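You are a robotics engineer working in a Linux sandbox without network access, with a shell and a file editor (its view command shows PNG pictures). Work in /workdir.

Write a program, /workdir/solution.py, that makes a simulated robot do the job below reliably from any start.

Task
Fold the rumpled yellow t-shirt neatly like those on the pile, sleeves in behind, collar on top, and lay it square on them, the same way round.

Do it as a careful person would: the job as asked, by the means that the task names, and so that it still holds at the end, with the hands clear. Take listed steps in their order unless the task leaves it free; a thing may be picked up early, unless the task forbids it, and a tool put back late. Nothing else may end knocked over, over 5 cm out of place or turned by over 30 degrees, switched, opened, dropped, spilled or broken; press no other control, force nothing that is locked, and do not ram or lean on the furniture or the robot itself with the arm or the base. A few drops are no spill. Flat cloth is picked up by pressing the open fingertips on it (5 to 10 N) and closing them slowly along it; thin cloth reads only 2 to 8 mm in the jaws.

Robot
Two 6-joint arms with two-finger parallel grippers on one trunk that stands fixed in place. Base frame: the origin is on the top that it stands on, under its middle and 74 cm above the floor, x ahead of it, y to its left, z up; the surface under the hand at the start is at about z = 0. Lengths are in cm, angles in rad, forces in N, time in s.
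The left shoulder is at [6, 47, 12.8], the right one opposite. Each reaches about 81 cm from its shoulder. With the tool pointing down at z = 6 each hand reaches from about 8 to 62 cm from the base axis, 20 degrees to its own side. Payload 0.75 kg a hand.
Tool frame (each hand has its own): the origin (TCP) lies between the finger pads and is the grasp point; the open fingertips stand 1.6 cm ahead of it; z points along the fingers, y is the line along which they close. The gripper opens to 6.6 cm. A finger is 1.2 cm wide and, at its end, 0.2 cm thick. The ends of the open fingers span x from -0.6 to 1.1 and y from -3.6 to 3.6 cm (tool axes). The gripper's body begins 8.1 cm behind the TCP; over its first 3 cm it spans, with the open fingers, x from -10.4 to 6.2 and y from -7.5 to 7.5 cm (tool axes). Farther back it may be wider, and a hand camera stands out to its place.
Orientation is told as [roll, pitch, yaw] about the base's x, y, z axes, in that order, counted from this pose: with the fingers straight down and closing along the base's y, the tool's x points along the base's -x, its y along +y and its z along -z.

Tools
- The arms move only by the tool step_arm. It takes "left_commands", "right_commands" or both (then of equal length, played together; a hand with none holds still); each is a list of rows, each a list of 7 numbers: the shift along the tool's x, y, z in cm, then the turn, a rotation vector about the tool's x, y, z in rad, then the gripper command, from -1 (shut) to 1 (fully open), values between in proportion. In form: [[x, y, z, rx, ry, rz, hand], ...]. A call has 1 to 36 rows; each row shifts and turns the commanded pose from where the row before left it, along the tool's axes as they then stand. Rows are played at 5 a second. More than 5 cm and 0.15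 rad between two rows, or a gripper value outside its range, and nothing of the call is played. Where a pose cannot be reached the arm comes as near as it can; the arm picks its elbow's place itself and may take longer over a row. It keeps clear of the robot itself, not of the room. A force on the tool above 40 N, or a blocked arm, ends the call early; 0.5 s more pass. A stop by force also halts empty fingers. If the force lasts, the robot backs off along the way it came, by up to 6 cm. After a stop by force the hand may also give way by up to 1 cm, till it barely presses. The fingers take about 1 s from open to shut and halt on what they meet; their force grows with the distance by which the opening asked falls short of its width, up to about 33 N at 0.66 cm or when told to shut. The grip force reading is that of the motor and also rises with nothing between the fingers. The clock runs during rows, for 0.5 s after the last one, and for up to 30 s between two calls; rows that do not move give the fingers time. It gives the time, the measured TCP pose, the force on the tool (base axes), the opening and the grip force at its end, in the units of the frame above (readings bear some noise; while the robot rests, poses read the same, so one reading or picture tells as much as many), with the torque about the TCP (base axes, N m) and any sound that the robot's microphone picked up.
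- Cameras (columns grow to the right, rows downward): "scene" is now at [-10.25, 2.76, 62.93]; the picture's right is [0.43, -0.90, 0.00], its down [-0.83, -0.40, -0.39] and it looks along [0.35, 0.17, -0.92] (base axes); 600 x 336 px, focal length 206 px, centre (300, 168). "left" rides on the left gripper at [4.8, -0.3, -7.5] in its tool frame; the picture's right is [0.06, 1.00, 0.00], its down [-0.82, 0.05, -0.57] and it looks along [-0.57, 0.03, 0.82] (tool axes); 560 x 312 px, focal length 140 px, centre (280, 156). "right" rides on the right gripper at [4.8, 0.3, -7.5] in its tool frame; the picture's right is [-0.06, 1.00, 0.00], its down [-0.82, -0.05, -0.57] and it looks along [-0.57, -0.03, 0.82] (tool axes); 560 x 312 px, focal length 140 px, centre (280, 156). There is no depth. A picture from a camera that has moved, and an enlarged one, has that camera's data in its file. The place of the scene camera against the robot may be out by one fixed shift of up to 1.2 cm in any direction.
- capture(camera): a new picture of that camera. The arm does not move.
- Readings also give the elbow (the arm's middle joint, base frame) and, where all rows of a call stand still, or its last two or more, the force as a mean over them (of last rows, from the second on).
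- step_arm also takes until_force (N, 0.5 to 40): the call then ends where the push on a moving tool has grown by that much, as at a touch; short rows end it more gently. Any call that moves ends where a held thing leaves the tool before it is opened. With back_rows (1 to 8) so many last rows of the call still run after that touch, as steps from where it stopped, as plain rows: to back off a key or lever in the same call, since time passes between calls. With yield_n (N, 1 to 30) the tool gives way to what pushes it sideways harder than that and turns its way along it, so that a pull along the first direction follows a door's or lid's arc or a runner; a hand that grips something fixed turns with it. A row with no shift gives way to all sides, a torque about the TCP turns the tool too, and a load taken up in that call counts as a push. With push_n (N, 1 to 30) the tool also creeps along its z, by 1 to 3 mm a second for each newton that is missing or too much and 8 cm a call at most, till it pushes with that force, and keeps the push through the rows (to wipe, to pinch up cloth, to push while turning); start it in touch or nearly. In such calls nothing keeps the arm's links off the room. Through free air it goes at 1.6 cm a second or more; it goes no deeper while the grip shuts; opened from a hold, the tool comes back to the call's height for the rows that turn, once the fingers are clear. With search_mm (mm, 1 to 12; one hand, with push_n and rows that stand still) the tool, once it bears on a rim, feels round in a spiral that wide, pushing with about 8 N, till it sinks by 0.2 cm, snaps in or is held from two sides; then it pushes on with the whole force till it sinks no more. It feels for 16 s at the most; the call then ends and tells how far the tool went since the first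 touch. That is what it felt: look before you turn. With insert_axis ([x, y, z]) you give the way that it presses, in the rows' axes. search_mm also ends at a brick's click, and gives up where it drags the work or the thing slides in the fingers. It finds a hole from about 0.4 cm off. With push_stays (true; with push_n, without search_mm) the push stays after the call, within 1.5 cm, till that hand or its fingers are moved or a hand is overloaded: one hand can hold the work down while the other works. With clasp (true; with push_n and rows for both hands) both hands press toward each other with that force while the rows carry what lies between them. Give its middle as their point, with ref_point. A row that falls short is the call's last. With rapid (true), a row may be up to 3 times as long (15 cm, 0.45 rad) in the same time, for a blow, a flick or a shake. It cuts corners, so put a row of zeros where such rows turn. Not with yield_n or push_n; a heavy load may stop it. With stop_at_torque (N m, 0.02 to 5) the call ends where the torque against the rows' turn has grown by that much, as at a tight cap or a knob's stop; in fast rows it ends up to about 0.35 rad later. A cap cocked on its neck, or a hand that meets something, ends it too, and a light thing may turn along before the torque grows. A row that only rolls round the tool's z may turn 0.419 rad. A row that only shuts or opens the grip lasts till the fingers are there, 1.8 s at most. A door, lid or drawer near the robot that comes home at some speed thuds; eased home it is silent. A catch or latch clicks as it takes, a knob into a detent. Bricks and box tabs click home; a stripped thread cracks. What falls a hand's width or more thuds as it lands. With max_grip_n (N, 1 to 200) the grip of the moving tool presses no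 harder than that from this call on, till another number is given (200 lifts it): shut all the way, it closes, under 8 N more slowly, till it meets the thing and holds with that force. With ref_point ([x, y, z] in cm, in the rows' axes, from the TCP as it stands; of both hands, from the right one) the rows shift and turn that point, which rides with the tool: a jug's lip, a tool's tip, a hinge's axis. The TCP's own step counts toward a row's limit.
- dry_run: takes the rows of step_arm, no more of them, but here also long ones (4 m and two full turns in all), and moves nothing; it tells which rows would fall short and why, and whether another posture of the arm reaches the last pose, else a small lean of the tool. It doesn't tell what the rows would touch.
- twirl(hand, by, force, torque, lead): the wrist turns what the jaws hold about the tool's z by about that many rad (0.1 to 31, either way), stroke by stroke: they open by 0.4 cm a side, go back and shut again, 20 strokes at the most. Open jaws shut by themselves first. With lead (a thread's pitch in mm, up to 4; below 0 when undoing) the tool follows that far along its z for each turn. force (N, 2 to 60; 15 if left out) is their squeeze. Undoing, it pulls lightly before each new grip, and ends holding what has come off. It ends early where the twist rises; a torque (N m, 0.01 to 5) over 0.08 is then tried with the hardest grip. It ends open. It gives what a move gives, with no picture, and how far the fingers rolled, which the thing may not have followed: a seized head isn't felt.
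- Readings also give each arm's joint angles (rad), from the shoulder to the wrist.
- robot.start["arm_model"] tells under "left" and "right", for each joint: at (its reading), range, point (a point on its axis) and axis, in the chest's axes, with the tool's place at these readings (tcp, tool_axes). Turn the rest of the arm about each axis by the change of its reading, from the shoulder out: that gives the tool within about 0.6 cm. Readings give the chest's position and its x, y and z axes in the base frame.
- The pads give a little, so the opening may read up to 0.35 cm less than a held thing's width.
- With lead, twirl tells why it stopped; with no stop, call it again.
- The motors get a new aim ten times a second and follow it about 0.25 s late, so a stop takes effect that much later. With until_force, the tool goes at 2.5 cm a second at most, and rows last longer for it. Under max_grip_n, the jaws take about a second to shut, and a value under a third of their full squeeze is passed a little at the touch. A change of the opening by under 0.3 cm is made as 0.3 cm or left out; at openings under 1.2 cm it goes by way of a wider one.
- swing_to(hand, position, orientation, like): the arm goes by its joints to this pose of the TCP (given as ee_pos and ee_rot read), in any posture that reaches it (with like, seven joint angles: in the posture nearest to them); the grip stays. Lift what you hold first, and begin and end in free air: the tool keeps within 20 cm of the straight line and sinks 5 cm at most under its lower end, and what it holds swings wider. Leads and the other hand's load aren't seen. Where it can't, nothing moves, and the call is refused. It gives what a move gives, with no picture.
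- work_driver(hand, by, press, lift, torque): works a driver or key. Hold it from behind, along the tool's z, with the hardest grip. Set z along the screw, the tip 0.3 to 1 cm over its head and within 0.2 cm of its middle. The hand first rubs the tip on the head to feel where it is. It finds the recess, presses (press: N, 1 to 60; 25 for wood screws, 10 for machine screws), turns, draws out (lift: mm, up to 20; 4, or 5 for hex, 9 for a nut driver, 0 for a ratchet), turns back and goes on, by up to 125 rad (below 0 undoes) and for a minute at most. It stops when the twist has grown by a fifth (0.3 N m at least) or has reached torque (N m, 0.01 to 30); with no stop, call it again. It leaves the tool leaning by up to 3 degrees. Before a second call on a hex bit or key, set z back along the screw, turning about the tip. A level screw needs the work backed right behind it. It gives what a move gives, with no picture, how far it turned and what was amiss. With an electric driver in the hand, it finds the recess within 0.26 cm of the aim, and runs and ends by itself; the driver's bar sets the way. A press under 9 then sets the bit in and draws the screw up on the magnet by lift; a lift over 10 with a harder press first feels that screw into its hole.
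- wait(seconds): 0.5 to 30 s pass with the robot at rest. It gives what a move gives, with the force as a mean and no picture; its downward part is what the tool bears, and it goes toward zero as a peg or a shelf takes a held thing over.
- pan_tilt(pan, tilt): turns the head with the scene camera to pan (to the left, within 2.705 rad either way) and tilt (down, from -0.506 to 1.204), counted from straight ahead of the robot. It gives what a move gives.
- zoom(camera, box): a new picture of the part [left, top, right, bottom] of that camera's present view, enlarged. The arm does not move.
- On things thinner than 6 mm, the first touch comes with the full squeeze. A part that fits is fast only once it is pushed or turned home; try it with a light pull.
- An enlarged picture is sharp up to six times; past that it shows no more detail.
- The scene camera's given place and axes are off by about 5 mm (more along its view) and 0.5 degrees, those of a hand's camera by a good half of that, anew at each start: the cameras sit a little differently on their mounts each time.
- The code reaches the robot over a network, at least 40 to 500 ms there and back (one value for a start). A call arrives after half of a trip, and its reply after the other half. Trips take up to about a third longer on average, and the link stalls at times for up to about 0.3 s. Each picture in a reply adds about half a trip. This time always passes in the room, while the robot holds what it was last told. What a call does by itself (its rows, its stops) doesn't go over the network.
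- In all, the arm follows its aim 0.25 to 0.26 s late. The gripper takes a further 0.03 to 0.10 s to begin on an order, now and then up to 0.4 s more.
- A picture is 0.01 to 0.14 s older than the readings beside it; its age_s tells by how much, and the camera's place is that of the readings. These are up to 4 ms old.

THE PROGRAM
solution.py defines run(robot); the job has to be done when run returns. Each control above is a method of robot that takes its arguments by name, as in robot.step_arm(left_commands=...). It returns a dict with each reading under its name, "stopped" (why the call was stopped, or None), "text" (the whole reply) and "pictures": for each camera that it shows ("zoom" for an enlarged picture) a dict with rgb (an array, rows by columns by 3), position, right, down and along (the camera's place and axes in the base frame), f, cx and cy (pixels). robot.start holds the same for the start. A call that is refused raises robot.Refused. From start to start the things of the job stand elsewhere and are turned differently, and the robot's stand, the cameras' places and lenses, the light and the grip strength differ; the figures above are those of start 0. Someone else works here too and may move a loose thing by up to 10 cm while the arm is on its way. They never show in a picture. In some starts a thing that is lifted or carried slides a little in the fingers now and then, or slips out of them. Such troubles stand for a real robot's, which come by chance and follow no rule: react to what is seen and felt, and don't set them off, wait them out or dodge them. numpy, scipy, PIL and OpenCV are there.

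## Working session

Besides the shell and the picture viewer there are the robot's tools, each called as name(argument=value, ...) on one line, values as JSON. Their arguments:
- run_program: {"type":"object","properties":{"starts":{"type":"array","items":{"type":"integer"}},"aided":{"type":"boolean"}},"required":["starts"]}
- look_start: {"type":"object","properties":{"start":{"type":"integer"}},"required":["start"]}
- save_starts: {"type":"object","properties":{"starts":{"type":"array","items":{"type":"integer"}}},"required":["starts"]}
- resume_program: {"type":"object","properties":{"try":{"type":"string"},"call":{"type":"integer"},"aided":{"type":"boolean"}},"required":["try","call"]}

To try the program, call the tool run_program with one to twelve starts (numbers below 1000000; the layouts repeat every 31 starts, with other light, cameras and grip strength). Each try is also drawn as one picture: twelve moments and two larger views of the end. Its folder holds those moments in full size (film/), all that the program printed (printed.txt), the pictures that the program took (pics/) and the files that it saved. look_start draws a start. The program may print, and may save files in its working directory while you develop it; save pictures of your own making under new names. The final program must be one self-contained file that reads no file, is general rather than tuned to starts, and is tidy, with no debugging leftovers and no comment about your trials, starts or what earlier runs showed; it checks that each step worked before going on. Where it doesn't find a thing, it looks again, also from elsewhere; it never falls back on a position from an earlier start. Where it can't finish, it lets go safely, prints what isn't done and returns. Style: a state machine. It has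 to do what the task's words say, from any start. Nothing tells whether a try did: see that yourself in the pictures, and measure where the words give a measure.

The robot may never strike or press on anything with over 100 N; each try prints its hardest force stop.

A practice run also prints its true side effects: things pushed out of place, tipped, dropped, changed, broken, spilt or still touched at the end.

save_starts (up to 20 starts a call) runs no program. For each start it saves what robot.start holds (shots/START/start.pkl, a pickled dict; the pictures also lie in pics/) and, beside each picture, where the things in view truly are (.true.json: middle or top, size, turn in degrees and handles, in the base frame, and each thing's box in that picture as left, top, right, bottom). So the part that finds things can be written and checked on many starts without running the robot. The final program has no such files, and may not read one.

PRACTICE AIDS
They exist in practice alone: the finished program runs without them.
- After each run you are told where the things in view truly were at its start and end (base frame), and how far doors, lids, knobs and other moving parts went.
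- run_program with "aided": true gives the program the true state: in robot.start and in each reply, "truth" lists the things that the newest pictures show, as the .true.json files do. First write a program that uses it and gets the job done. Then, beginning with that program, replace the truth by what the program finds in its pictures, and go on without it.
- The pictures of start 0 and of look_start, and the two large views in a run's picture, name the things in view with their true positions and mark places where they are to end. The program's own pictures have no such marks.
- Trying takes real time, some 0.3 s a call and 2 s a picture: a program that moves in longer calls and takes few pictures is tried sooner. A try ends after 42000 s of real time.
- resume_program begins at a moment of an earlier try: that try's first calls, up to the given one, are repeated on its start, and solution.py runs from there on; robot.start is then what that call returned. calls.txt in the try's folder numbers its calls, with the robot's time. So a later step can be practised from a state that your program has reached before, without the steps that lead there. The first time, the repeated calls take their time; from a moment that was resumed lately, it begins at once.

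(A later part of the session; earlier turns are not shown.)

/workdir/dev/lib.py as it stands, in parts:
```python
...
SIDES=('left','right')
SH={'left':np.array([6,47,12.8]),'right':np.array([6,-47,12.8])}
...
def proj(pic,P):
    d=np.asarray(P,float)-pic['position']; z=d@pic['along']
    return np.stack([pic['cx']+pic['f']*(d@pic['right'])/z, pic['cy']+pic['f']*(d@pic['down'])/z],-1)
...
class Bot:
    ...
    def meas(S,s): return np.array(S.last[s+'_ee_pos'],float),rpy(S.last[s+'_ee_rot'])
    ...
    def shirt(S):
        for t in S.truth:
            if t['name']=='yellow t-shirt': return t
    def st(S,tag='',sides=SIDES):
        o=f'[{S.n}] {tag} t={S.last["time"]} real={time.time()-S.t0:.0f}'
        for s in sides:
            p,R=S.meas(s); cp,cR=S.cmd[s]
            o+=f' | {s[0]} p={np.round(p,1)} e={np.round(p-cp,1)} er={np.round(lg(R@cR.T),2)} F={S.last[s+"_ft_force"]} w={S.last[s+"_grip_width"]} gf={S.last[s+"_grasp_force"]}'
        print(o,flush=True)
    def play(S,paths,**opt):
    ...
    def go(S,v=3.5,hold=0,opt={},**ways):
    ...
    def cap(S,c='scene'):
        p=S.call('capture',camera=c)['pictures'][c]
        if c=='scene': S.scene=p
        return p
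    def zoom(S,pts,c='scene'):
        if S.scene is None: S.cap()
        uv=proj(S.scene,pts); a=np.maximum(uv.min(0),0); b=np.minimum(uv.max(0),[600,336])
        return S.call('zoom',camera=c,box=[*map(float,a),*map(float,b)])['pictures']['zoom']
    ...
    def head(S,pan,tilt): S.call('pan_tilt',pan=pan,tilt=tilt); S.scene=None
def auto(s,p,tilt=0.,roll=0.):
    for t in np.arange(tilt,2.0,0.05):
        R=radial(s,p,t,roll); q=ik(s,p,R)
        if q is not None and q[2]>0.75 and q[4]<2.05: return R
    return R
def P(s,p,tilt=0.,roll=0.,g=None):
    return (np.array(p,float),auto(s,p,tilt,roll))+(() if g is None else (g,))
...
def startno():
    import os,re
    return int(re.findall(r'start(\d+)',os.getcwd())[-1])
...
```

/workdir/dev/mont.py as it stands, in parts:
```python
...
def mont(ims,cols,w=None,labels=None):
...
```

View /workdir/view/a.png

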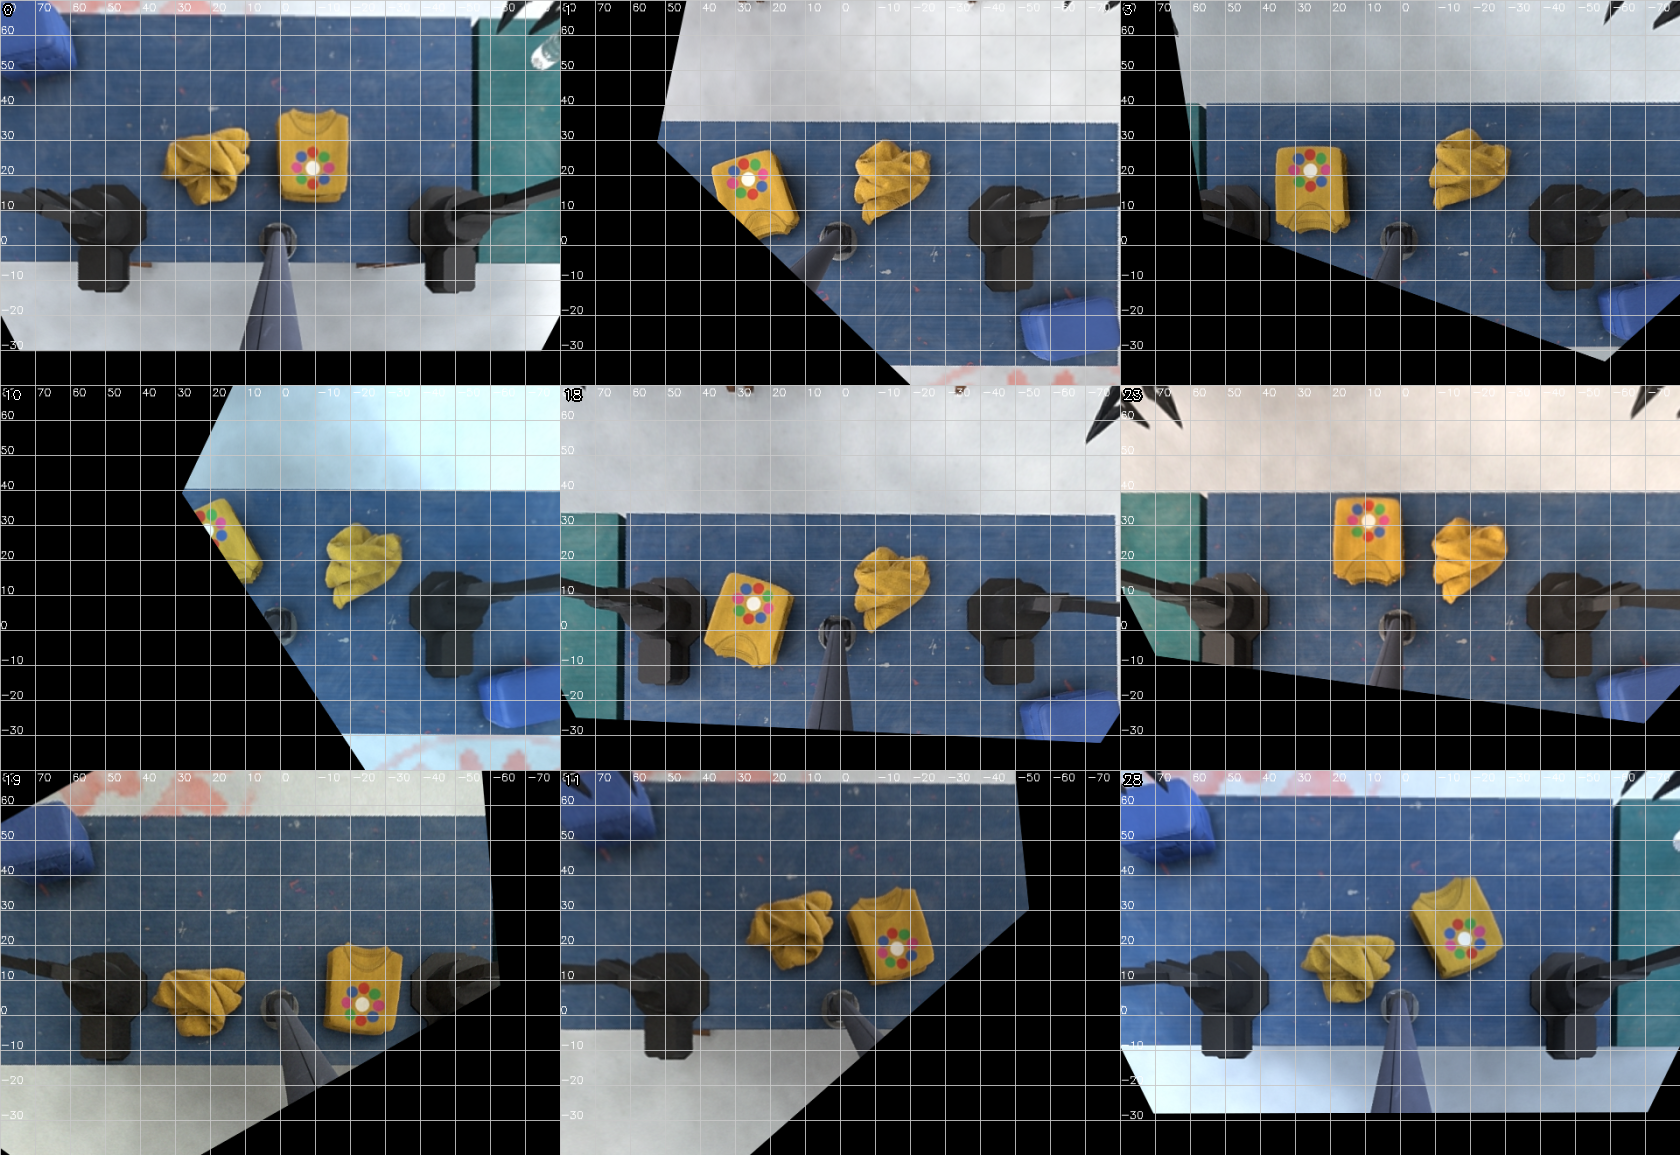

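```bash
cd /workdir; cat > dev/layouts.py <<'E'
import json,numpy as np,cv2,sys
sys.path.insert(0,'/workdir/dev')
from lib import *
def layout(s):
    T={}
    for c in ('scene','left','right'):
        for th in json.load(open(f'/workdir/shots/{s}/pics/000_{c}.true.json'))['things']: T[th['name']+str(round(th['centre'][2]))]=th
    p=[t for t in T.values() if t['name'].startswith('folded')]
    pile=(p[0]['centre'][:2],p[0]['yaw']) if p else ([2.0,21.5],75.)
    far={1:35,3:40,10:40,18:35,23:40}.get(s)
    box=None
    if far is None:
        b=[t for t in T.values() if t['name'].startswith('lunch')]; w=[t for t in T.values() if t['name'].startswith('water')]
        box=np.array(b[0]['centre'][:2]) if b else np.array(w[0]['centre'][:2])+[0,142]
        far=round(box[0])+12
    return pile,far,box
def clearance(s,P):
    (pc,yaw),far,box=layout(s)
    def rect(c,a,h):
        d=P-np.array(c); l=np.stack([d@[np.cos(a),np.sin(a)],d@[-np.sin(a),np.cos(a)]],-1); q=np.abs(l)-h
        return np.linalg.norm(np.maximum(q,0),axis=-1)+np.minimum(q.max(-1),0)
    d=np.minimum(rect(pc,np.radians(yaw),[9.7,11.7]),np.linalg.norm(P,axis=-1)-5)
    for y in(47,-47): d=np.minimum(d,np.minimum(np.linalg.norm(P-[6,y],axis=-1)-10.5,rect([-5,y],0,[8,7])))
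    if box is not None: d=np.minimum(d,rect(box,np.radians(-78),[10.5,7]))
    return d,np.minimum(far-P[...,0],P[...,0]-(far-70))
if __name__=='__main__':
    body=np.array([(u,v) for u in(-15.3,15.3) for v in np.linspace(0,38,9)]+[(u,v) for u in np.linspace(-10,10,5) for v in (0,22,43)])
    slv=np.array([(k*u,v) for k in(-1,1) for u,v in((24.5,33),(18.8,24.5),(19,36.5),(21.6,28.8))])
    X,Y,A=np.meshgrid(np.arange(0,50,1.5),np.arange(-40,40,1.5),np.radians(np.arange(-180,180,6)),indexing='ij'); X,Y,A=X.ravel(),Y.ravel(),A.ravel()
    V=np.stack([np.cos(A),np.sin(A)],-1);U=np.stack([np.sin(A),-np.cos(A)],-1)
    def W(q): q=np.array(q,float); return np.stack([X,Y],-1)[:,None]+q[None,:,:1]*U[:,None]+(q[None,:,1:]-22)*V[:,None]
    def r(side,q): return np.linalg.norm(W(q)-SH[side][:2],axis=-1)
    far=np.cos(A)>0; k=np.where(far,1,-1)
    lay=np.where(far,np.maximum(r('left',[(-12,39),(-12,0)]).max(1),r('right',[(12,39),(12,0)]).max(1)),np.maximum(r('left',[(12,39),(12,0)]).max(1),r('right',[(-12,39),(-12,0)]).max(1)))
    two=0
    for g in(-1,1):
        a=[(g*23,32),(-g*4,32)];b=[(g*14,1.5),(g*5,1.5)]
        two=np.maximum(two,np.minimum(np.maximum(r('left',a).max(1),r('right',b).max(1)),np.maximum(r('left',b).max(1),r('right',a).max(1))))
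    for s in range(31):
        ob,eb=clearance(s,W(body)); os_,es=clearance(s,W(slv))
        c=np.minimum(np.minimum(ob.min(1),eb.min(1)),np.minimum(os_.min(1),es.min(1)+2))
        o=f'{s:2d} '
        for nm,m in(('far',far),('near',~far)):
            for t,rr in(('1h',lay),('2h',np.maximum(lay,two-2))):
                sc=np.where(m,np.minimum(c,(70-rr)/1.5),-99); i=sc.argmax()
                o+=f'| {nm}{t} {sc[i]:5.1f} ({X[i]:3.0f},{Y[i]:3.0f},{np.degrees(A[i]):4.0f}) '
        print(o)
E
python3 dev/layouts.py
```

```text
 0 | far1h   1.5 ( 39, 17, -12) | far2h  -0.3 ( 24,  0, -90) | near1h   2.8 ( 34, 22, 156) | near2h  -1.1 ( 22,  4,  96) 
 1 | far1h   2.6 (  9,-10, -12) | far2h   2.2 (  9, -8, -12) | near1h   1.1 (  8, -7,-168) | near2h   1.1 (  8, -7,-168) 
 2 | far1h   3.6 ( 38, 17, -18) | far2h   1.4 ( 32, 11,   6) | near1h   5.7 ( 33, 17, 156) | near2h  -0.8 ( 24, -7, -96) 
 3 | far1h   3.4 ( 10, -8, -18) | far2h   3.4 ( 10, -8, -18) | near1h   2.0 (  8, -7,-174) | near2h   1.7 ( 10, -7,-168) 
 4 | far1h   4.3 ( 38, 12, -12) | far2h   1.6 ( 26, 14,  18) | near1h   5.5 ( 33, 17, 156) | near2h   0.4 ( 30,-10,-114) 
 5 | far1h   5.7 ( 36, 14, -18) | far2h   3.0 ( 28, 11,  12) | near1h   6.3 ( 32, 16, 156) | near2h   0.6 ( 34, 12, 120) 
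 6 | far1h   5.0 ( 36, 16, -18) | far2h   1.6 ( 28, 12,  12) | near1h   5.7 ( 33, 17, 156) | near2h   0.5 ( 22, 17, 132) 
 7 | far1h   5.3 ( 32, 12, -30) | far2h   2.0 ( 36,  5,  -6) | near1h   4.5 ( 30, 16, 168) | near2h   2.2 ( 28, 12, 126) 
 8 | far1h   5.1 ( 33, 10,  -6) | far2h   3.0 ( 28, 11,  12) | near1h   5.3 ( 28, 16, 168) | near2h   1.9 ( 28, 12, 126) 
 9 | far1h   4.2 ( 38, 12, -12) | far2h   3.0 ( 28, 11,  12) | near1h   6.4 ( 32, 14, 162) | near2h   1.4 ( 21, 14, 126) 
10 | far1h   3.1 (  0,-10, -54) | far2h   3.1 (  0,-10, -54) | near1h   1.9 (  3,-12, 150) | near2h   0.0 (  0,-13,-132) 
11 | far1h   4.0 ( 38, 18, -24) | far2h   1.1 ( 24, 16,  18) | near1h   4.5 ( 33, 20, 156) | near2h  -0.4 ( 36, 14, 120) 
12 | far1h   5.7 ( 36, 16, -24) | far2h   3.0 ( 28, 11,  12) | near1h   6.9 ( 32, 12, 162) | near2h   1.6 ( 28, 12, 126) 
13 | far1h   6.4 ( 34,  8,  -6) | far2h   4.5 ( 33,  2,   6) | near1h   6.9 ( 32, 12, 162) | near2h   2.2 ( 28, 12, 126) Traceback (most recent call last):
  File "/workdir/dev/layouts.py", line 40, in <module>
    ob,eb=clearance(s,W(body)); os_,es=clearance(s,W(slv))
          ~~~~~~~~~^^^^^^^^^^^
  File "/workdir/dev/layouts.py", line 18, in clearance
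    (pc,yaw),far,box=layout(s)
                     ~~~~~~^^^
  File "/workdir/dev/layouts.py", line 14, in layout
    box=np.array(b[0]['centre'][:2]) if b else np.array(w[0]['centre'][:2])+[0,142]
                                                        ~^^^
IndexError: list index out of range
```

```bash
cd /workdir; python3 - <<'E'
s=open('dev/layouts.py').read()
s=s.replace("np.array(w[0]['centre'][:2])+[0,142]","np.array(w[0]['centre'][:2])+[0,142] if w else np.array([53,52.])")
s=s.replace("ob,eb=clearance(s,W(body));","ob,eb=clearance(s,W(body)); lo=np.stack([np.abs(-X*U[:,0]-Y*U[:,1])-15.3,np.abs(-X*V[:,0]-Y*V[:,1])-21.5],-1); ob=np.minimum(ob,(np.linalg.norm(np.maximum(lo,0),axis=1)+np.minimum(lo.max(1),0)-5)[:,None]);")
s=s.replace("for s in range(31)","for s in (1,3,10,18,23,19,21,28,29)")
open('dev/layouts.py','w').write(s)
E
python3 dev/layouts.py
```

```text
 1 | far1h   0.5 ( 10,-19,  12) | far2h  -2.6 ( 14,-12,  48) | near1h  -1.7 (  3,-20, 162) | near2h  -1.8 ( 10,-16,-132) 
 3 | far1h   0.5 ( 10,-19,  12) | far2h  -1.1 ( 16,-10,  54) | near1h  -0.3 ( 15,-14,-126) | near2h  -0.3 ( 15,-14,-126) 
10 | far1h   0.3 ( 16,-19,   6) | far2h  -1.4 ( 18,-19, -30) | near1h  -1.3 ( 21,  6, 102) | near2h  -1.3 ( 21,  6, 102) 
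18 | far1h   0.5 ( 10,-19,  12) | far2h  -2.6 ( 14,-12,  48) | near1h  -1.7 (  3,-20, 162) | near2h  -1.8 ( 10,-16,-132) 
23 | far1h  -0.7 ( 16,-24, -12) | far2h  -1.7 ( 18,-22, -24) | near1h  -0.7 ( 20, -4, -96) | near2h  -0.7 ( 20, -4, -96) 
19 | far1h   3.6 ( 28, 11, -36) | far2h   3.0 ( 28, 11,  12) | near1h   2.3 ( 27, 16, 162) | near2h   2.2 ( 27, 11, 120) 
21 | far1h   3.4 ( 30, 12,   0) | far2h   2.0 ( 28, 12,  12) | near1h   2.3 ( 27, 16, 162) | near2h   2.1 ( 28, 11, 120) 
28 | far1h   2.9 ( 32, 17,  -6) | far2h   1.1 ( 24, 16,  18) | near1h   3.9 ( 30, 18, 162) | near2h  -0.9 ( 36, 14, 120) 
29 | far1h   5.6 ( 32, 10, -36) | far2h   3.0 ( 28, 11,  12) | near1h   4.5 ( 28, 17, 162) | near2h   2.2 ( 28, 12, 126) 
```

```bash
cd /workdir; cat > solution.py <<'E'
import sys; sys.path.insert(0,'/workdir/dev')
from lib import *
import layouts
def run(robot):
    sys.stdout=open('log.txt','w')
    B=Bot(robot); no=startno(); B.head(0,1.2)
    B.go(left=[P('left',[33,47,25],g=-1)],right=[P('right',[33,-47,25],g=-1)],v=4.5)
    D={'scene':B.cap(),'tips':[],'truth':B.truth}
    for t in B.truth:
        if t['name'].startswith('folded') and t['centre'][2]>5:
            c=np.array(t['centre']); D['pile']=B.zoom([c+[a,b,1] for a in(-16,16) for b in(-16,16)]); D['pt']=t
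    c=np.array(B.shirt()['centre']); D['shirt']=B.zoom([c+[a,b,0] for a in(-16,16) for b in(-16,16)])
    for pl,pr,t in (([18,28],[18,-28],.6),([45,25],[45,-25],.6),([45,25],[45,-25],.1),([45,3],[30,-35],.7),([18,-5],[30,-35],.7),([30,35],[45,-3],.7),([30,35],[18,5],.7)):
        B.go(left=[P('left',[*pl,12],t)],right=[P('right',[*pr,12],t)],v=4.5); B.st('cal')
        for s in SIDES:
            p,R=B.meas(s); tip=p+R@[0.25,0,1.6]
            D['tips'].append((s,p,R,B.zoom([tip+[a,b,0] for a in(-7,7) for b in(-7,7)])))
    B.go(left=[P('left',[33,47,25],g=0.2)],right=[P('right',[33,-47,25],g=0.2)],v=4.5)
    if no%31 not in (1,3,10,18,23):
      for s,g in (('left',[44,30]),('left',[48,5]),('right',[48,5])):
        R=auto(s,[*g,2])
        B.go(**{s:[([*g,14],R),([*g,4.5],R)]}); B.st('above',[s])
        p,R0_=B.cmd[s]
        B.play({s:[(p-[0,0,1],R,.2)]+[(p-[0,0,2],R,.2)]*5+[(p-[0,0,2],R,x) for x in(-.2,-.6,-1)]},push_n=6); B.st('pushed',[s]); print(B.last['text'].split('head pan')[1])
        B.go(**{s:[([*g,8],R)]}); B.st('up',[s])
        B.go(**{s:[([*g,14],R,.2),P(s,[33,47 if s=='left' else -47,25])]},v=4.5); B.st('park',[s])
    pickle.dump(D,open('D.pkl','wb')); sys.stdout.flush()
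E
```

```text
(no output)
```

run_program(starts=[0,1,2,5,10,13,18,19,23,25,28,30], aided=true)

```text
start 0: the program ran to its end; ended at 55 s after 39 calls; force stops 0; side effects: none; picture: runs/006_start0/film.png
truly, at the start (base frame, cm): yellow t-shirt middle [21.8, 18.7, 2.6], its own corners (two of the hem, then the upper outer ends) [[23.5, 18.0, 0.1], [20.5, 23.9, 0.1], [18.6, 27.7, 0.5], [27.9, 11.0, 0.1]], the middle of its top edge [22.5, 30.2, 0.1], 24% lying open; water bottle middle [53.0, -75.0, 10.7], turned -78.0 degrees; folded yellow t-shirt middle [23.4, -9.1, 5.2], turned -91.0 degrees; folded yellow t-shirt middle [24.1, -8.6, 3.1], turned -89.0 degrees
truly, at the end (base frame, cm): yellow t-shirt middle [21.8, 18.7, 2.6], its own corners (two of the hem, then the upper outer ends) [[23.5, 18.0, 0.1], [20.5, 23.9, 0.1], [18.6, 27.7, 0.5], [27.9, 11.0, 0.1]], the middle of its top edge [22.5, 30.2, 0.1], 24% lying open; lunch box lid middle [52.7, 66.9, 6.7], turned to -0.0 degrees (shut 0.0, open 105.0); lunch box middle [53.0, 67.0, 2.2], turned -78.0 degrees; water bottle middle [53.0, -75.0, 10.7], turned -78.0 degrees; folded yellow t-shirt middle [23.4, -9.1, 5.2], turned -91.0 degrees; folded yellow t-shirt middle [24.1, -8.6, 3.1], turned -89.0 degrees; folded yellow t-shirt middle [23.4, -9.4, 1.0], turned -92.0 degrees
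truly, parts that move: lunch box lid turns from 0 (shut) to 105 (open) degrees: -0 at the start, -0 to -0 on the way, -0 at the end

start 1: the program ran to its end; ended at 21 s after 27 calls; force stops 0; side effects: none; picture: runs/006_start1/film.png
truly, at the start (base frame, cm): yellow t-shirt middle [17.4, -13.9, 2.6], its own corners (two of the hem, then the upper outer ends) [[15.5, -13.8, 0.1], [20.5, -18.2, 0.1], [23.7, -21.0, 0.5], [8.9, -8.9, 0.1]], the middle of its top edge [21.0, -24.8, 0.1], 24% lying open; folded yellow t-shirt middle [11.2, 22.4, 5.2], turned 106.0 degrees
truly, at the end (base frame, cm): yellow t-shirt middle [17.4, -13.9, 2.6], its own corners (two of the hem, then the upper outer ends) [[15.5, -13.8, 0.1], [20.5, -18.2, 0.1], [23.7, -21.0, 0.5], [8.9, -8.9, 0.1]], the middle of its top edge [21.0, -24.8, 0.1], 24% lying open; folded yellow t-shirt middle [11.2, 22.4, 5.2], turned 106.0 degrees; folded yellow t-shirt middle [10.7, 21.6, 3.1], turned 107.0 degrees

start 2: the program ran to its end; ended at 48 s after 39 calls; force stops 0; side effects: none; picture: runs/006_start2/film.png
truly, at the start (base frame, cm): yellow t-shirt middle [17.7, 20.9, 2.6], its own corners (two of the hem, then the upper outer ends) [[19.3, 19.9, 0.1], [17.1, 26.2, 0.1], [15.6, 30.1, 0.5], [22.8, 12.4, 0.1]], the middle of its top edge [19.8, 32.2, 0.1], 24% lying open; lunch box lid middle [52.7, 61.9, 6.7], turned to -0.0 degrees (shut 0.0, open 105.0); water bottle middle [53.0, -80.0, 10.7], turned -78.0 degrees; folded yellow t-shirt middle [22.8, -16.9, 5.2], turned -86.0 degrees; folded yellow t-shirt middle [23.6, -16.0, 3.1], turned -85.0 degrees; folded yellow t-shirt middle [23.1, -16.8, 1.0], turned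 -88.0 degrees; lunch box middle [53.0, 62.0, 2.2], turned -78.0 degrees
truly, at the end (base frame, cm): yellow t-shirt middle [17.7, 20.9, 2.6], its own corners (two of the hem, then the upper outer ends) [[19.3, 19.9, 0.1], [17.1, 26.2, 0.1], [15.6, 30.1, 0.5], [22.8, 12.4, 0.1]], the middle of its top edge [19.8, 32.2, 0.1], 24% lying open; folded yellow t-shirt middle [22.8, -16.9, 5.2], turned -86.0 degrees; folded yellow t-shirt middle [23.6, -16.0, 3.1], turned -85.0 degrees; folded yellow t-shirt middle [23.1, -16.8, 1.0], turned -88.0 degrees
truly, parts that move: lunch box lid turns from 0 (shut) to 105 (open) degrees: -0 at the start, -0 to -0 on the way, -0 at the end

start 5: the program ran to its end; ended at 53 s after 39 calls; force stops 0; side effects: none; picture: runs/006_start5/film.png
truly, at the start (base frame, cm): yellow t-shirt middle [13.0, 19.6, 2.6], its own corners (two of the hem, then the upper outer ends) [[14.5, 18.4, 0.1], [13.2, 25.0, 0.1], [12.4, 29.1, 0.5], [16.8, 10.5, 0.1]], the middle of its top edge [16.9, 30.5, 0.1], 24% lying open; water bottle middle [53.0, -75.0, 10.7], turned -78.0 degrees; folded yellow t-shirt middle [22.7, -22.1, 5.2], turned -58.0 degrees; folded yellow t-shirt middle [22.8, -21.8, 3.1], turned -56.0 degrees; folded yellow t-shirt middle [22.7, -22.6, 1.0], turned -59.0 degrees; lunch box lid middle [52.7, 66.9, 6.7], turned to -0.0 degrees (shut 0.0, open 105.0); lunch box middle [53.0, 67.0, 2.2], turned -78.0 degrees
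truly, at the end (base frame, cm): yellow t-shirt middle [13.0, 19.6, 2.6], its own corners (two of the hem, then the upper outer ends) [[14.5, 18.4, 0.1], [13.2, 25.0, 0.1], [12.4, 29.1, 0.5], [16.8, 10.5, 0.1]], the middle of its top edge [16.9, 30.5, 0.1], 24% lying open; folded yellow t-shirt middle [22.7, -22.1, 5.2], turned -58.0 degrees; folded yellow t-shirt middle [22.8, -21.8, 3.1], turned -56.0 degrees; folded yellow t-shirt middle [22.7, -22.6, 1.0], turned -59.0 degrees
truly, parts that move: lunch box lid turns from 0 (shut) to 105 (open) degrees: -0 at the start, -0 to -0 on the way, -0 at the end

start 10: the program ran to its end; ended at 22 s after 27 calls; force stops 0; side effects: none; picture: runs/006_start10/film.png
truly, at the start (base frame, cm): yellow t-shirt middle [17.9, -22.4, 2.6], its own corners (two of the hem, then the upper outer ends) [[16.0, -22.4, 0.1], [21.1, -26.7, 0.1], [24.3, -29.4, 0.5], [9.3, -17.6, 0.1]], the middle of its top edge [21.7, -33.3, 0.1], 24% lying open; folded yellow t-shirt middle [20.1, 16.8, 5.2], turned 116.0 degrees; folded yellow t-shirt middle [19.9, 16.5, 3.1], turned 117.0 degrees; folded yellow t-shirt middle [20.1, 17.3, 1.0], turned 114.0 degrees; blue paint bottle middle [32.0, 83.5, 2.4], turned 30.0 degrees
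truly, at the end (base frame, cm): yellow t-shirt middle [17.9, -22.4, 2.6], its own corners (two of the hem, then the upper outer ends) [[16.0, -22.4, 0.1], [21.1, -26.7, 0.1], [24.3, -29.4, 0.5], [9.3, -17.6, 0.1]], the middle of its top edge [21.7, -33.3, 0.1], 24% lying open; folded yellow t-shirt middle [20.1, 16.8, 5.2], turned 116.0 degrees; folded yellow t-shirt middle [19.9, 16.5, 3.1], turned 117.0 degrees; folded yellow t-shirt middle [20.1, 17.3, 1.0], turned 114.0 degrees; blue paint bottle middle [32.0, 83.5, 2.4], turned 30.0 degrees

start 13: the program ran to its end; ended at 68 s after 39 calls; force stops 0; side effects: none; picture: runs/006_start13/film.png
truly, at the start (base frame, cm): yellow t-shirt middle [24.5, 3.7, 2.6], its own corners (two of the hem, then the upper outer ends) [[25.9, 2.4, 0.1], [25.1, 9.0, 0.1], [24.5, 13.2, 0.5], [27.6, -5.6, 0.1]], the middle of its top edge [29.1, 14.3, 0.1], 24% lying open; folded yellow t-shirt middle [28.6, -32.8, 5.2], turned -57.0 degrees; folded yellow t-shirt middle [28.7, -32.5, 3.1], turned -56.0 degrees; folded yellow t-shirt middle [28.6, -33.4, 1.0], turned -59.0 degrees; lunch box lid middle [52.7, 51.9, 6.7], turned to -0.0 degrees (shut 0.0, open 105.0)
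truly, at the end (base frame, cm): yellow t-shirt middle [24.5, 3.7, 2.6], its own corners (two of the hem, then the upper outer ends) [[25.9, 2.4, 0.1], [25.1, 9.0, 0.1], [24.5, 13.2, 0.5], [27.6, -5.6, 0.1]], the middle of its top edge [29.1, 14.3, 0.1], 24% lying open; folded yellow t-shirt middle [28.6, -32.8, 5.2], turned -57.0 degrees; folded yellow t-shirt middle [28.7, -32.5, 3.1], turned -56.0 degrees; folded yellow t-shirt middle [28.6, -33.4, 1.0], turned -59.0 degrees; lunch box lid middle [52.7, 51.9, 6.7], turned to -0.0 degrees (shut 0.0, open 105.0); lunch box middle [53.0, 52.0, 2.2], turned -78.0 degrees
truly, parts that move: lunch box lid turns from 0 (shut) to 105 (open) degrees: -0 at the start, -0 to -0 on the way, -0 at the end

start 18: the program ran to its end; ended at 34 s after 27 calls; force stops 0; side effects: none; picture: runs/006_start18/film.png
truly, at the start (base frame, cm): yellow t-shirt middle [13.4, -14.2, 2.6], its own corners (two of the hem, then the upper outer ends) [[11.5, -14.2, 0.1], [16.8, -18.3, 0.1], [20.2, -20.8, 0.5], [4.5, -9.9, 0.1]], the middle of its top edge [17.8, -24.8, 0.1], 24% lying open
truly, at the end (base frame, cm): yellow t-shirt middle [13.4, -14.2, 2.6], its own corners (two of the hem, then the upper outer ends) [[11.5, -14.2, 0.1], [16.8, -18.3, 0.1], [20.2, -20.8, 0.5], [4.5, -9.9, 0.1]], the middle of its top edge [17.8, -24.8, 0.1], 24% lying open; folded yellow t-shirt middle [3.3, 23.2, 5.2], turned 71.0 degrees; folded yellow t-shirt middle [2.7, 23.1, 3.1], turned 72.0 degrees

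start 19: the program ran to its end; ended at 56 s after 39 calls; force stops 0; side effects: none; picture: runs/006_start19/film.png
truly, at the start (base frame, cm): yellow t-shirt middle [3.5, 21.2, 2.6], its own corners (two of the hem, then the upper outer ends) [[5.1, 20.1, 0.1], [3.2, 26.5, 0.1], [1.9, 30.5, 0.5], [8.1, 12.4, 0.1]], the middle of its top edge [6.3, 32.3, 0.1], 24% lying open; lunch box lid middle [42.7, 61.9, 6.7], turned to -0.0 degrees (shut 0.0, open 105.0); lunch box middle [43.0, 62.0, 2.2], turned -78.0 degrees; water bottle middle [43.0, -80.0, 10.7], turned -78.0 degrees; folded yellow t-shirt middle [5.6, -21.7, 5.2], turned -96.0 degrees
truly, at the end (base frame, cm): yellow t-shirt middle [3.5, 21.2, 2.6], its own corners (two of the hem, then the upper outer ends) [[5.1, 20.1, 0.1], [3.2, 26.5, 0.1], [1.9, 30.5, 0.5], [8.1, 12.4, 0.1]], the middle of its top edge [6.3, 32.3, 0.1], 24% lying open
truly, parts that move: lunch box lid turns from 0 (shut) to 105 (open) degrees: -0 at the start, -0 to -0 on the way, -0 at the end

start 23: the program ran to its end; ended at 35 s after 27 calls; force stops 0; side effects: none; picture: runs/006_start23/film.png
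truly, at the start (base frame, cm): yellow t-shirt middle [20.3, -19.2, 2.6], its own corners (two of the hem, then the upper outer ends) [[18.4, -19.3, 0.1], [23.8, -23.2, 0.1], [27.3, -25.6, 0.5], [11.3, -15.2, 0.1]], the middle of its top edge [25.0, -29.7, 0.1], 24% lying open; blue paint bottle middle [32.0, 83.5, 2.4], turned 30.0 degrees; green paint bottle middle [23.5, 83.5, 2.4], turned 110.0 degrees; folded yellow t-shirt middle [23.3, 7.8, 5.2], turned 89.0 degrees
truly, at the end (base frame, cm): yellow t-shirt middle [20.3, -19.2, 2.6], its own corners (two of the hem, then the upper outer ends) [[18.4, -19.3, 0.1], [23.8, -23.2, 0.1], [27.3, -25.6, 0.5], [11.3, -15.2, 0.1]], the middle of its top edge [25.0, -29.7, 0.1], 24% lying open; blue paint bottle middle [32.0, 83.5, 2.4], turned 30.0 degrees; green paint bottle middle [23.5, 83.5, 2.4], turned 110.0 degrees; folded yellow t-shirt middle [23.3, 7.8, 5.2], turned 89.0 degrees

start 25: the program ran to its end; ended at 55 s after 39 calls; force stops 0; side effects: none; picture: runs/006_start25/film.png
truly, at the start (base frame, cm): yellow t-shirt middle [7.6, 15.0, 2.6], its own corners (two of the hem, then the upper outer ends) [[9.4, 14.5, 0.1], [5.4, 19.9, 0.1], [2.9, 23.2, 0.5], [14.9, 8.4, 0.1]], the middle of its top edge [6.3, 26.4, 0.1], 24% lying open; folded yellow t-shirt middle [24.6, -21.5, 5.2], turned -68.0 degrees; folded yellow t-shirt middle [25.0, -21.2, 3.1], turned -67.0 degrees; folded yellow t-shirt middle [24.7, -21.8, 1.0], turned -69.0 degrees; lunch box lid middle [47.7, 56.9, 6.7], turned to -0.0 degrees (shut 0.0, open 105.0); lunch box middle [48.0, 57.0, 2.2], turned -78.0 degrees; water bottle middle [48.0, -85.0, 10.7], turned -78.0 degrees
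truly, at the end (base frame, cm): yellow t-shirt middle [7.6, 15.0, 2.6], its own corners (two of the hem, then the upper outer ends) [[9.4, 14.5, 0.1], [5.4, 19.9, 0.1], [2.9, 23.2, 0.5], [14.9, 8.4, 0.1]], the middle of its top edge [6.3, 26.4, 0.1], 24% lying open; folded yellow t-shirt middle [24.6, -21.5, 5.2], turned -68.0 degrees; folded yellow t-shirt middle [25.0, -21.2, 3.1], turned -67.0 degrees; folded yellow t-shirt middle [24.7, -21.8, 1.0], turned -69.0 degrees
truly, parts that move: lunch box lid turns from 0 (shut) to 105 (open) degrees: -0 at the start, -0 to -0 on the way, -0 at the end

start 28: the program ran to its end; ended at 57 s after 39 calls; force stops 0; side effects: none; picture: runs/006_start28/film.png
truly, at the start (base frame, cm): yellow t-shirt middle [12.3, 13.6, 2.6], its own corners (two of the hem, then the upper outer ends) [[13.9, 12.4, 0.1], [12.2, 18.9, 0.1], [11.1, 23.0, 0.5], [16.6, 4.6, 0.1]], the middle of its top edge [15.5, 24.6, 0.1], 24% lying open; lid middle [48.0, -80.0, 21.0], turned -78.0 degrees; lunch box lid middle [47.7, 61.9, 6.7], turned to -0.0 degrees (shut 0.0, open 105.0); water bottle middle [48.0, -80.0, 10.7], turned -78.0 degrees; folded yellow t-shirt middle [21.9, -14.8, 5.2], turned -65.0 degrees; lunch box middle [48.0, 62.0, 2.2], turned -78.0 degrees; folded yellow t-shirt middle [22.1, -14.6, 3.1], turned -63.0 degrees; folded yellow t-shirt middle [21.9, -15.3, 1.0], turned -66.0 degrees
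truly, at the end (base frame, cm): yellow t-shirt middle [12.3, 13.6, 2.6], its own corners (two of the hem, then the upper outer ends) [[13.9, 12.4, 0.1], [12.2, 18.9, 0.1], [11.1, 23.0, 0.5], [16.6, 4.6, 0.1]], the middle of its top edge [15.5, 24.6, 0.1], 24% lying open; lunch box lid middle [47.7, 61.9, 6.7], turned to -0.0 degrees (shut 0.0, open 105.0); lunch box middle [48.0, 62.0, 2.2], turned -78.0 degrees; lid middle [48.0, -80.0, 21.0], turned -78.0 degrees; folded yellow t-shirt middle [21.9, -14.8, 5.2], turned -65.0 degrees; folded yellow t-shirt middle [22.1, -14.6, 3.1], turned -63.0 degrees; water bottle middle [48.0, -80.0, 10.7], turned -78.0 degrees; folded yellow t-shirt middle [21.9, -15.3, 1.0], turned -66.0 degrees
truly, parts that move: lunch box lid turns from 0 (shut) to 105 (open) degrees: -0 at the start, -0 to -0 on the way, -0 at the end

start 30: the program ran to its end; ended at 70 s after 39 calls; force stops 0; side effects: none; picture: runs/006_start30/film.png
truly, at the start (base frame, cm): yellow t-shirt middle [12.1, 11.6, 2.6], its own corners (two of the hem, then the upper outer ends) [[13.5, 10.4, 0.1], [12.4, 17.0, 0.1], [11.7, 21.1, 0.5], [15.5, 2.4, 0.1]], the middle of its top edge [16.3, 22.4, 0.1], 24% lying open; water bottle middle [48.0, -80.0, 10.7], turned -78.0 degrees; folded yellow t-shirt middle [20.6, -18.9, 5.2], turned -120.0 degrees; folded yellow t-shirt middle [21.1, -18.3, 3.1], turned -119.0 degrees; lunch box lid middle [47.7, 61.9, 6.7], turned to -0.0 degrees (shut 0.0, open 105.0); folded yellow t-shirt middle [20.3, -18.6, 1.0], turned -122.0 degrees; lunch box middle [48.0, 62.0, 2.2], turned -78.0 degrees
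truly, at the end (base frame, cm): yellow t-shirt middle [12.1, 11.6, 2.6], its own corners (two of the hem, then the upper outer ends) [[13.5, 10.4, 0.1], [12.4, 17.0, 0.1], [11.7, 21.1, 0.5], [15.5, 2.4, 0.1]], the middle of its top edge [16.3, 22.4, 0.1], 24% lying open; lunch box lid middle [47.7, 61.9, 6.7], turned to -0.0 degrees (shut 0.0, open 105.0); lunch box middle [48.0, 62.0, 2.2], turned -78.0 degrees; folded yellow t-shirt middle [20.6, -18.9, 5.2], turned -120.0 degrees; folded yellow t-shirt middle [21.1, -18.3, 3.1], turned -119.0 degrees; lid middle [48.0, -80.0, 21.0], turned -78.0 degrees; folded yellow t-shirt middle [20.3, -18.6, 1.0], turned -122.0 degrees; water bottle middle [48.0, -80.0, 10.7], turned -78.0 degrees
truly, parts that move: lunch box lid turns from 0 (shut) to 105 (open) degrees: -0 at the start, -0 to -0 on the way, -0 at the end
```

```bash
cd /workdir; cut -c1-200 runs/006_start13/log.txt | grep -v '^$' | tail -n +8; grep -h pushed runs/006_start{0,2,5,19}/log.txt | cut -c1-170; python3 - <<'E'
import sys; sys.path.insert(0,'dev')
from lib import *; from mont import mont
ims=[]
for s in (13,10):
    D=pickle.load(open(f'runs/006_start{s}/D.pkl','rb'))
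    for k,(sd,p,R,pic) in enumerate(D['tips']):
        if k in (7,9,10,12): continue
        im=pic['rgb'][...,::-1].copy()
        for q in ([0.25,0,1.6],[0,0,0],[0,0,-3]):
            u=proj(pic,p+R@q); cv2.circle(im,(int(u[0]),int(u[1])),3,(0,0,255),-1)
        u=proj(pic,p).astype(int); ims.append(im[18:318,150:450])
cv2.imwrite('view/a.png',mont(ims,5))
E
```

```text
[28] above t=34.7 real=55 | l p=[44.1 30.1  5. ] e=[0.1 0.1 0.5] er=[-0.01 -0.    0.01] F=[1.3, -1.0, 3.7] w=4.0 gf=0.0
[29] pushed t=37.9 real=61 | l p=[44.4 30.5  1.6] e=[ 0.4  0.5 -0.9] er=[-0.01 -0.01  0.01] F=[-1.7, 2.1, 5.7] w=0.0 gf=18.0
, tilt: [0.0, 1.203]
[30] up t=39.3 real=64 | l p=[43.5 30.5  5.5] e=[-0.5  0.5 -2.5] er=[0.   0.02 0.01] F=[0.9, 0.3, -4.2] w=0.0 gf=18.2
[31] park t=41.7 real=67 | l p=[33.2 47.1 23.4] e=[ 0.2  0.1 -1.6] er=[-0.01  0.    0.01] F=[5.2, -0.3, 3.1] w=4.0 gf=0.0
[32] above t=46.1 real=75 | l p=[48.   5.5  1.6] e=[ 0.   0.5 -2.9] er=[0.01 0.02 0.02] F=[12.4, -11.8, -0.5] w=4.0 gf=0.0
[33] pushed t=49.4 real=81 | l p=[47.4  4.7  1.6] e=[-0.6 -0.3 -0.8] er=[-0.    0.   -0.01] F=[6.1, -6.9, 10.1] w=0.0 gf=17.7
, tilt: [0.0, 1.203]
[34] up t=50.7 real=83 | l p=[47.4  5.4  4.7] e=[-0.6  0.4 -3.3] er=[ 0.02  0.02 -0.  ] F=[1.4, -1.0, -3.2] w=0.0 gf=18.4
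[35] park t=54.5 real=89 | l p=[33.2 47.1 23.2] e=[ 0.2  0.1 -1.8] er=[-0.02  0.    0.  ] F=[6.2, -0.2, 2.0] w=3.98 gf=0.0
[36] above t=59.2 real=98 | r p=[48.1  4.9  5. ] e=[ 0.1 -0.1  0.5] er=[ 0.01 -0.   -0.01] F=[2.0, 1.7, 2.7] w=3.98 gf=0.0
[37] pushed t=62.5 real=104 | r p=[48.3  5.7  1.6] e=[ 0.3  0.7 -0.9] er=[0.01 0.   0.  ] F=[-10.5, -13.1, 5.0] w=0.0 gf=17.7
, tilt: [0.0, 1.203]
[38] up t=63.7 real=107 | r p=[48.   5.4  4. ] e=[-0.   0.4 -4. ] er=[-0.03  0.03 -0.  ] F=[-0.7, -0.2, -3.6] w=0.0 gf=17.8
[39] park t=67.7 real=114 | r p=[ 33.4 -46.4  22.6] e=[ 0.4  0.6 -2.4] er=[ 0.03 -0.    0.  ] F=[6.2, 0.7, 1.9] w=3.98 gf=0.0
[29] pushed t=28.2 real=47 | l p=[43.5 28.5  1.7] e=[-0.5 -1.5 -0.8] er=[-0.02 -0.   -0.02] F=[-4.1, -4.1, 8.3] w=0.0 gf=24.5
[33] pushed t=38.4 real=66 | l p=[47.3  4.3  1.8] e=[-0.7 -0.7 -0.7] er=[-0.01  0.01 -0.02] F=[2.4, -5.7, 7.8] w=0.0 gf=25.3
[37] pushed t=50.2 real=87 | r p=[50.2  4.   2. ] e=[ 2.2 -1.  -0.5] er=[-0.01 -0.02 -0.03] F=[-9.4, -14.8, 7.5] w=0.0 gf=24.3
[29] pushed t=28.4 real=50 | l p=[44.3 30.   1.6] e=[ 0.3 -0.1 -0.9] er=[ 0.   -0.01  0.  ] F=[-2.7, 0.7, 6.1] w=0.0 gf=16.5
[33] pushed t=39.3 real=70 | l p=[47.7  4.8  1.6] e=[-0.3 -0.2 -0.9] er=[ 0.   -0.   -0.01] F=[-6.7, 4.9, 5.8] w=0.0 gf=17.7
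[37] pushed t=45.7 real=82 | r p=[46.4 -3.1 15.2] e=[-1.6 -8.1 12.6] er=[-0.06  0.07 -0.14] F=[-9.1, -12.6, -2.6] w=3.94 gf=0.1
[29] pushed t=34.4 real=57 | l p=[44.  29.1  1.6] e=[ 0.  -0.9 -0.9] er=[-0.01 -0.01 -0.01] F=[-0.8, -4.7, 7.1] w=0.0 gf=25.4
[33] pushed t=42.9 real=73 | l p=[48.4  5.6  9.6] e=[0.4 0.6 7.1] er=[0.03 0.02 0.02] F=[11.3, -11.1, -0.6] w=3.92 gf=0.0
[37] pushed t=50.2 real=85 | r p=[46.3 -2.4 14.9] e=[-1.7 -7.4 12.4] er=[-0.05  0.06 -0.12] F=[-9.3, -11.7, -2.1] w=3.95 gf=0.1
[29] pushed t=36.5 real=63 | l p=[44.2 29.6  1.6] e=[ 0.2 -0.4 -0.9] er=[-0.01 -0.01 -0.  ] F=[-2.9, 0.2, 6.4] w=0.0 gf=16.5
[33] pushed t=45.4 real=79 | l p=[48.3  5.4 11.3] e=[0.3 0.3 8.8] er=[0.01 0.01 0.02] F=[-1.1, 2.0, 3.1] w=3.93 gf=0.0
[37] pushed t=53.0 real=93 | r p=[46.9 -2.8 15. ] e=[-1.1 -7.8 12.5] er=[-0.04  0.05 -0.14] F=[0.9, -2.8, 3.5] w=3.93 gf=0.0
```

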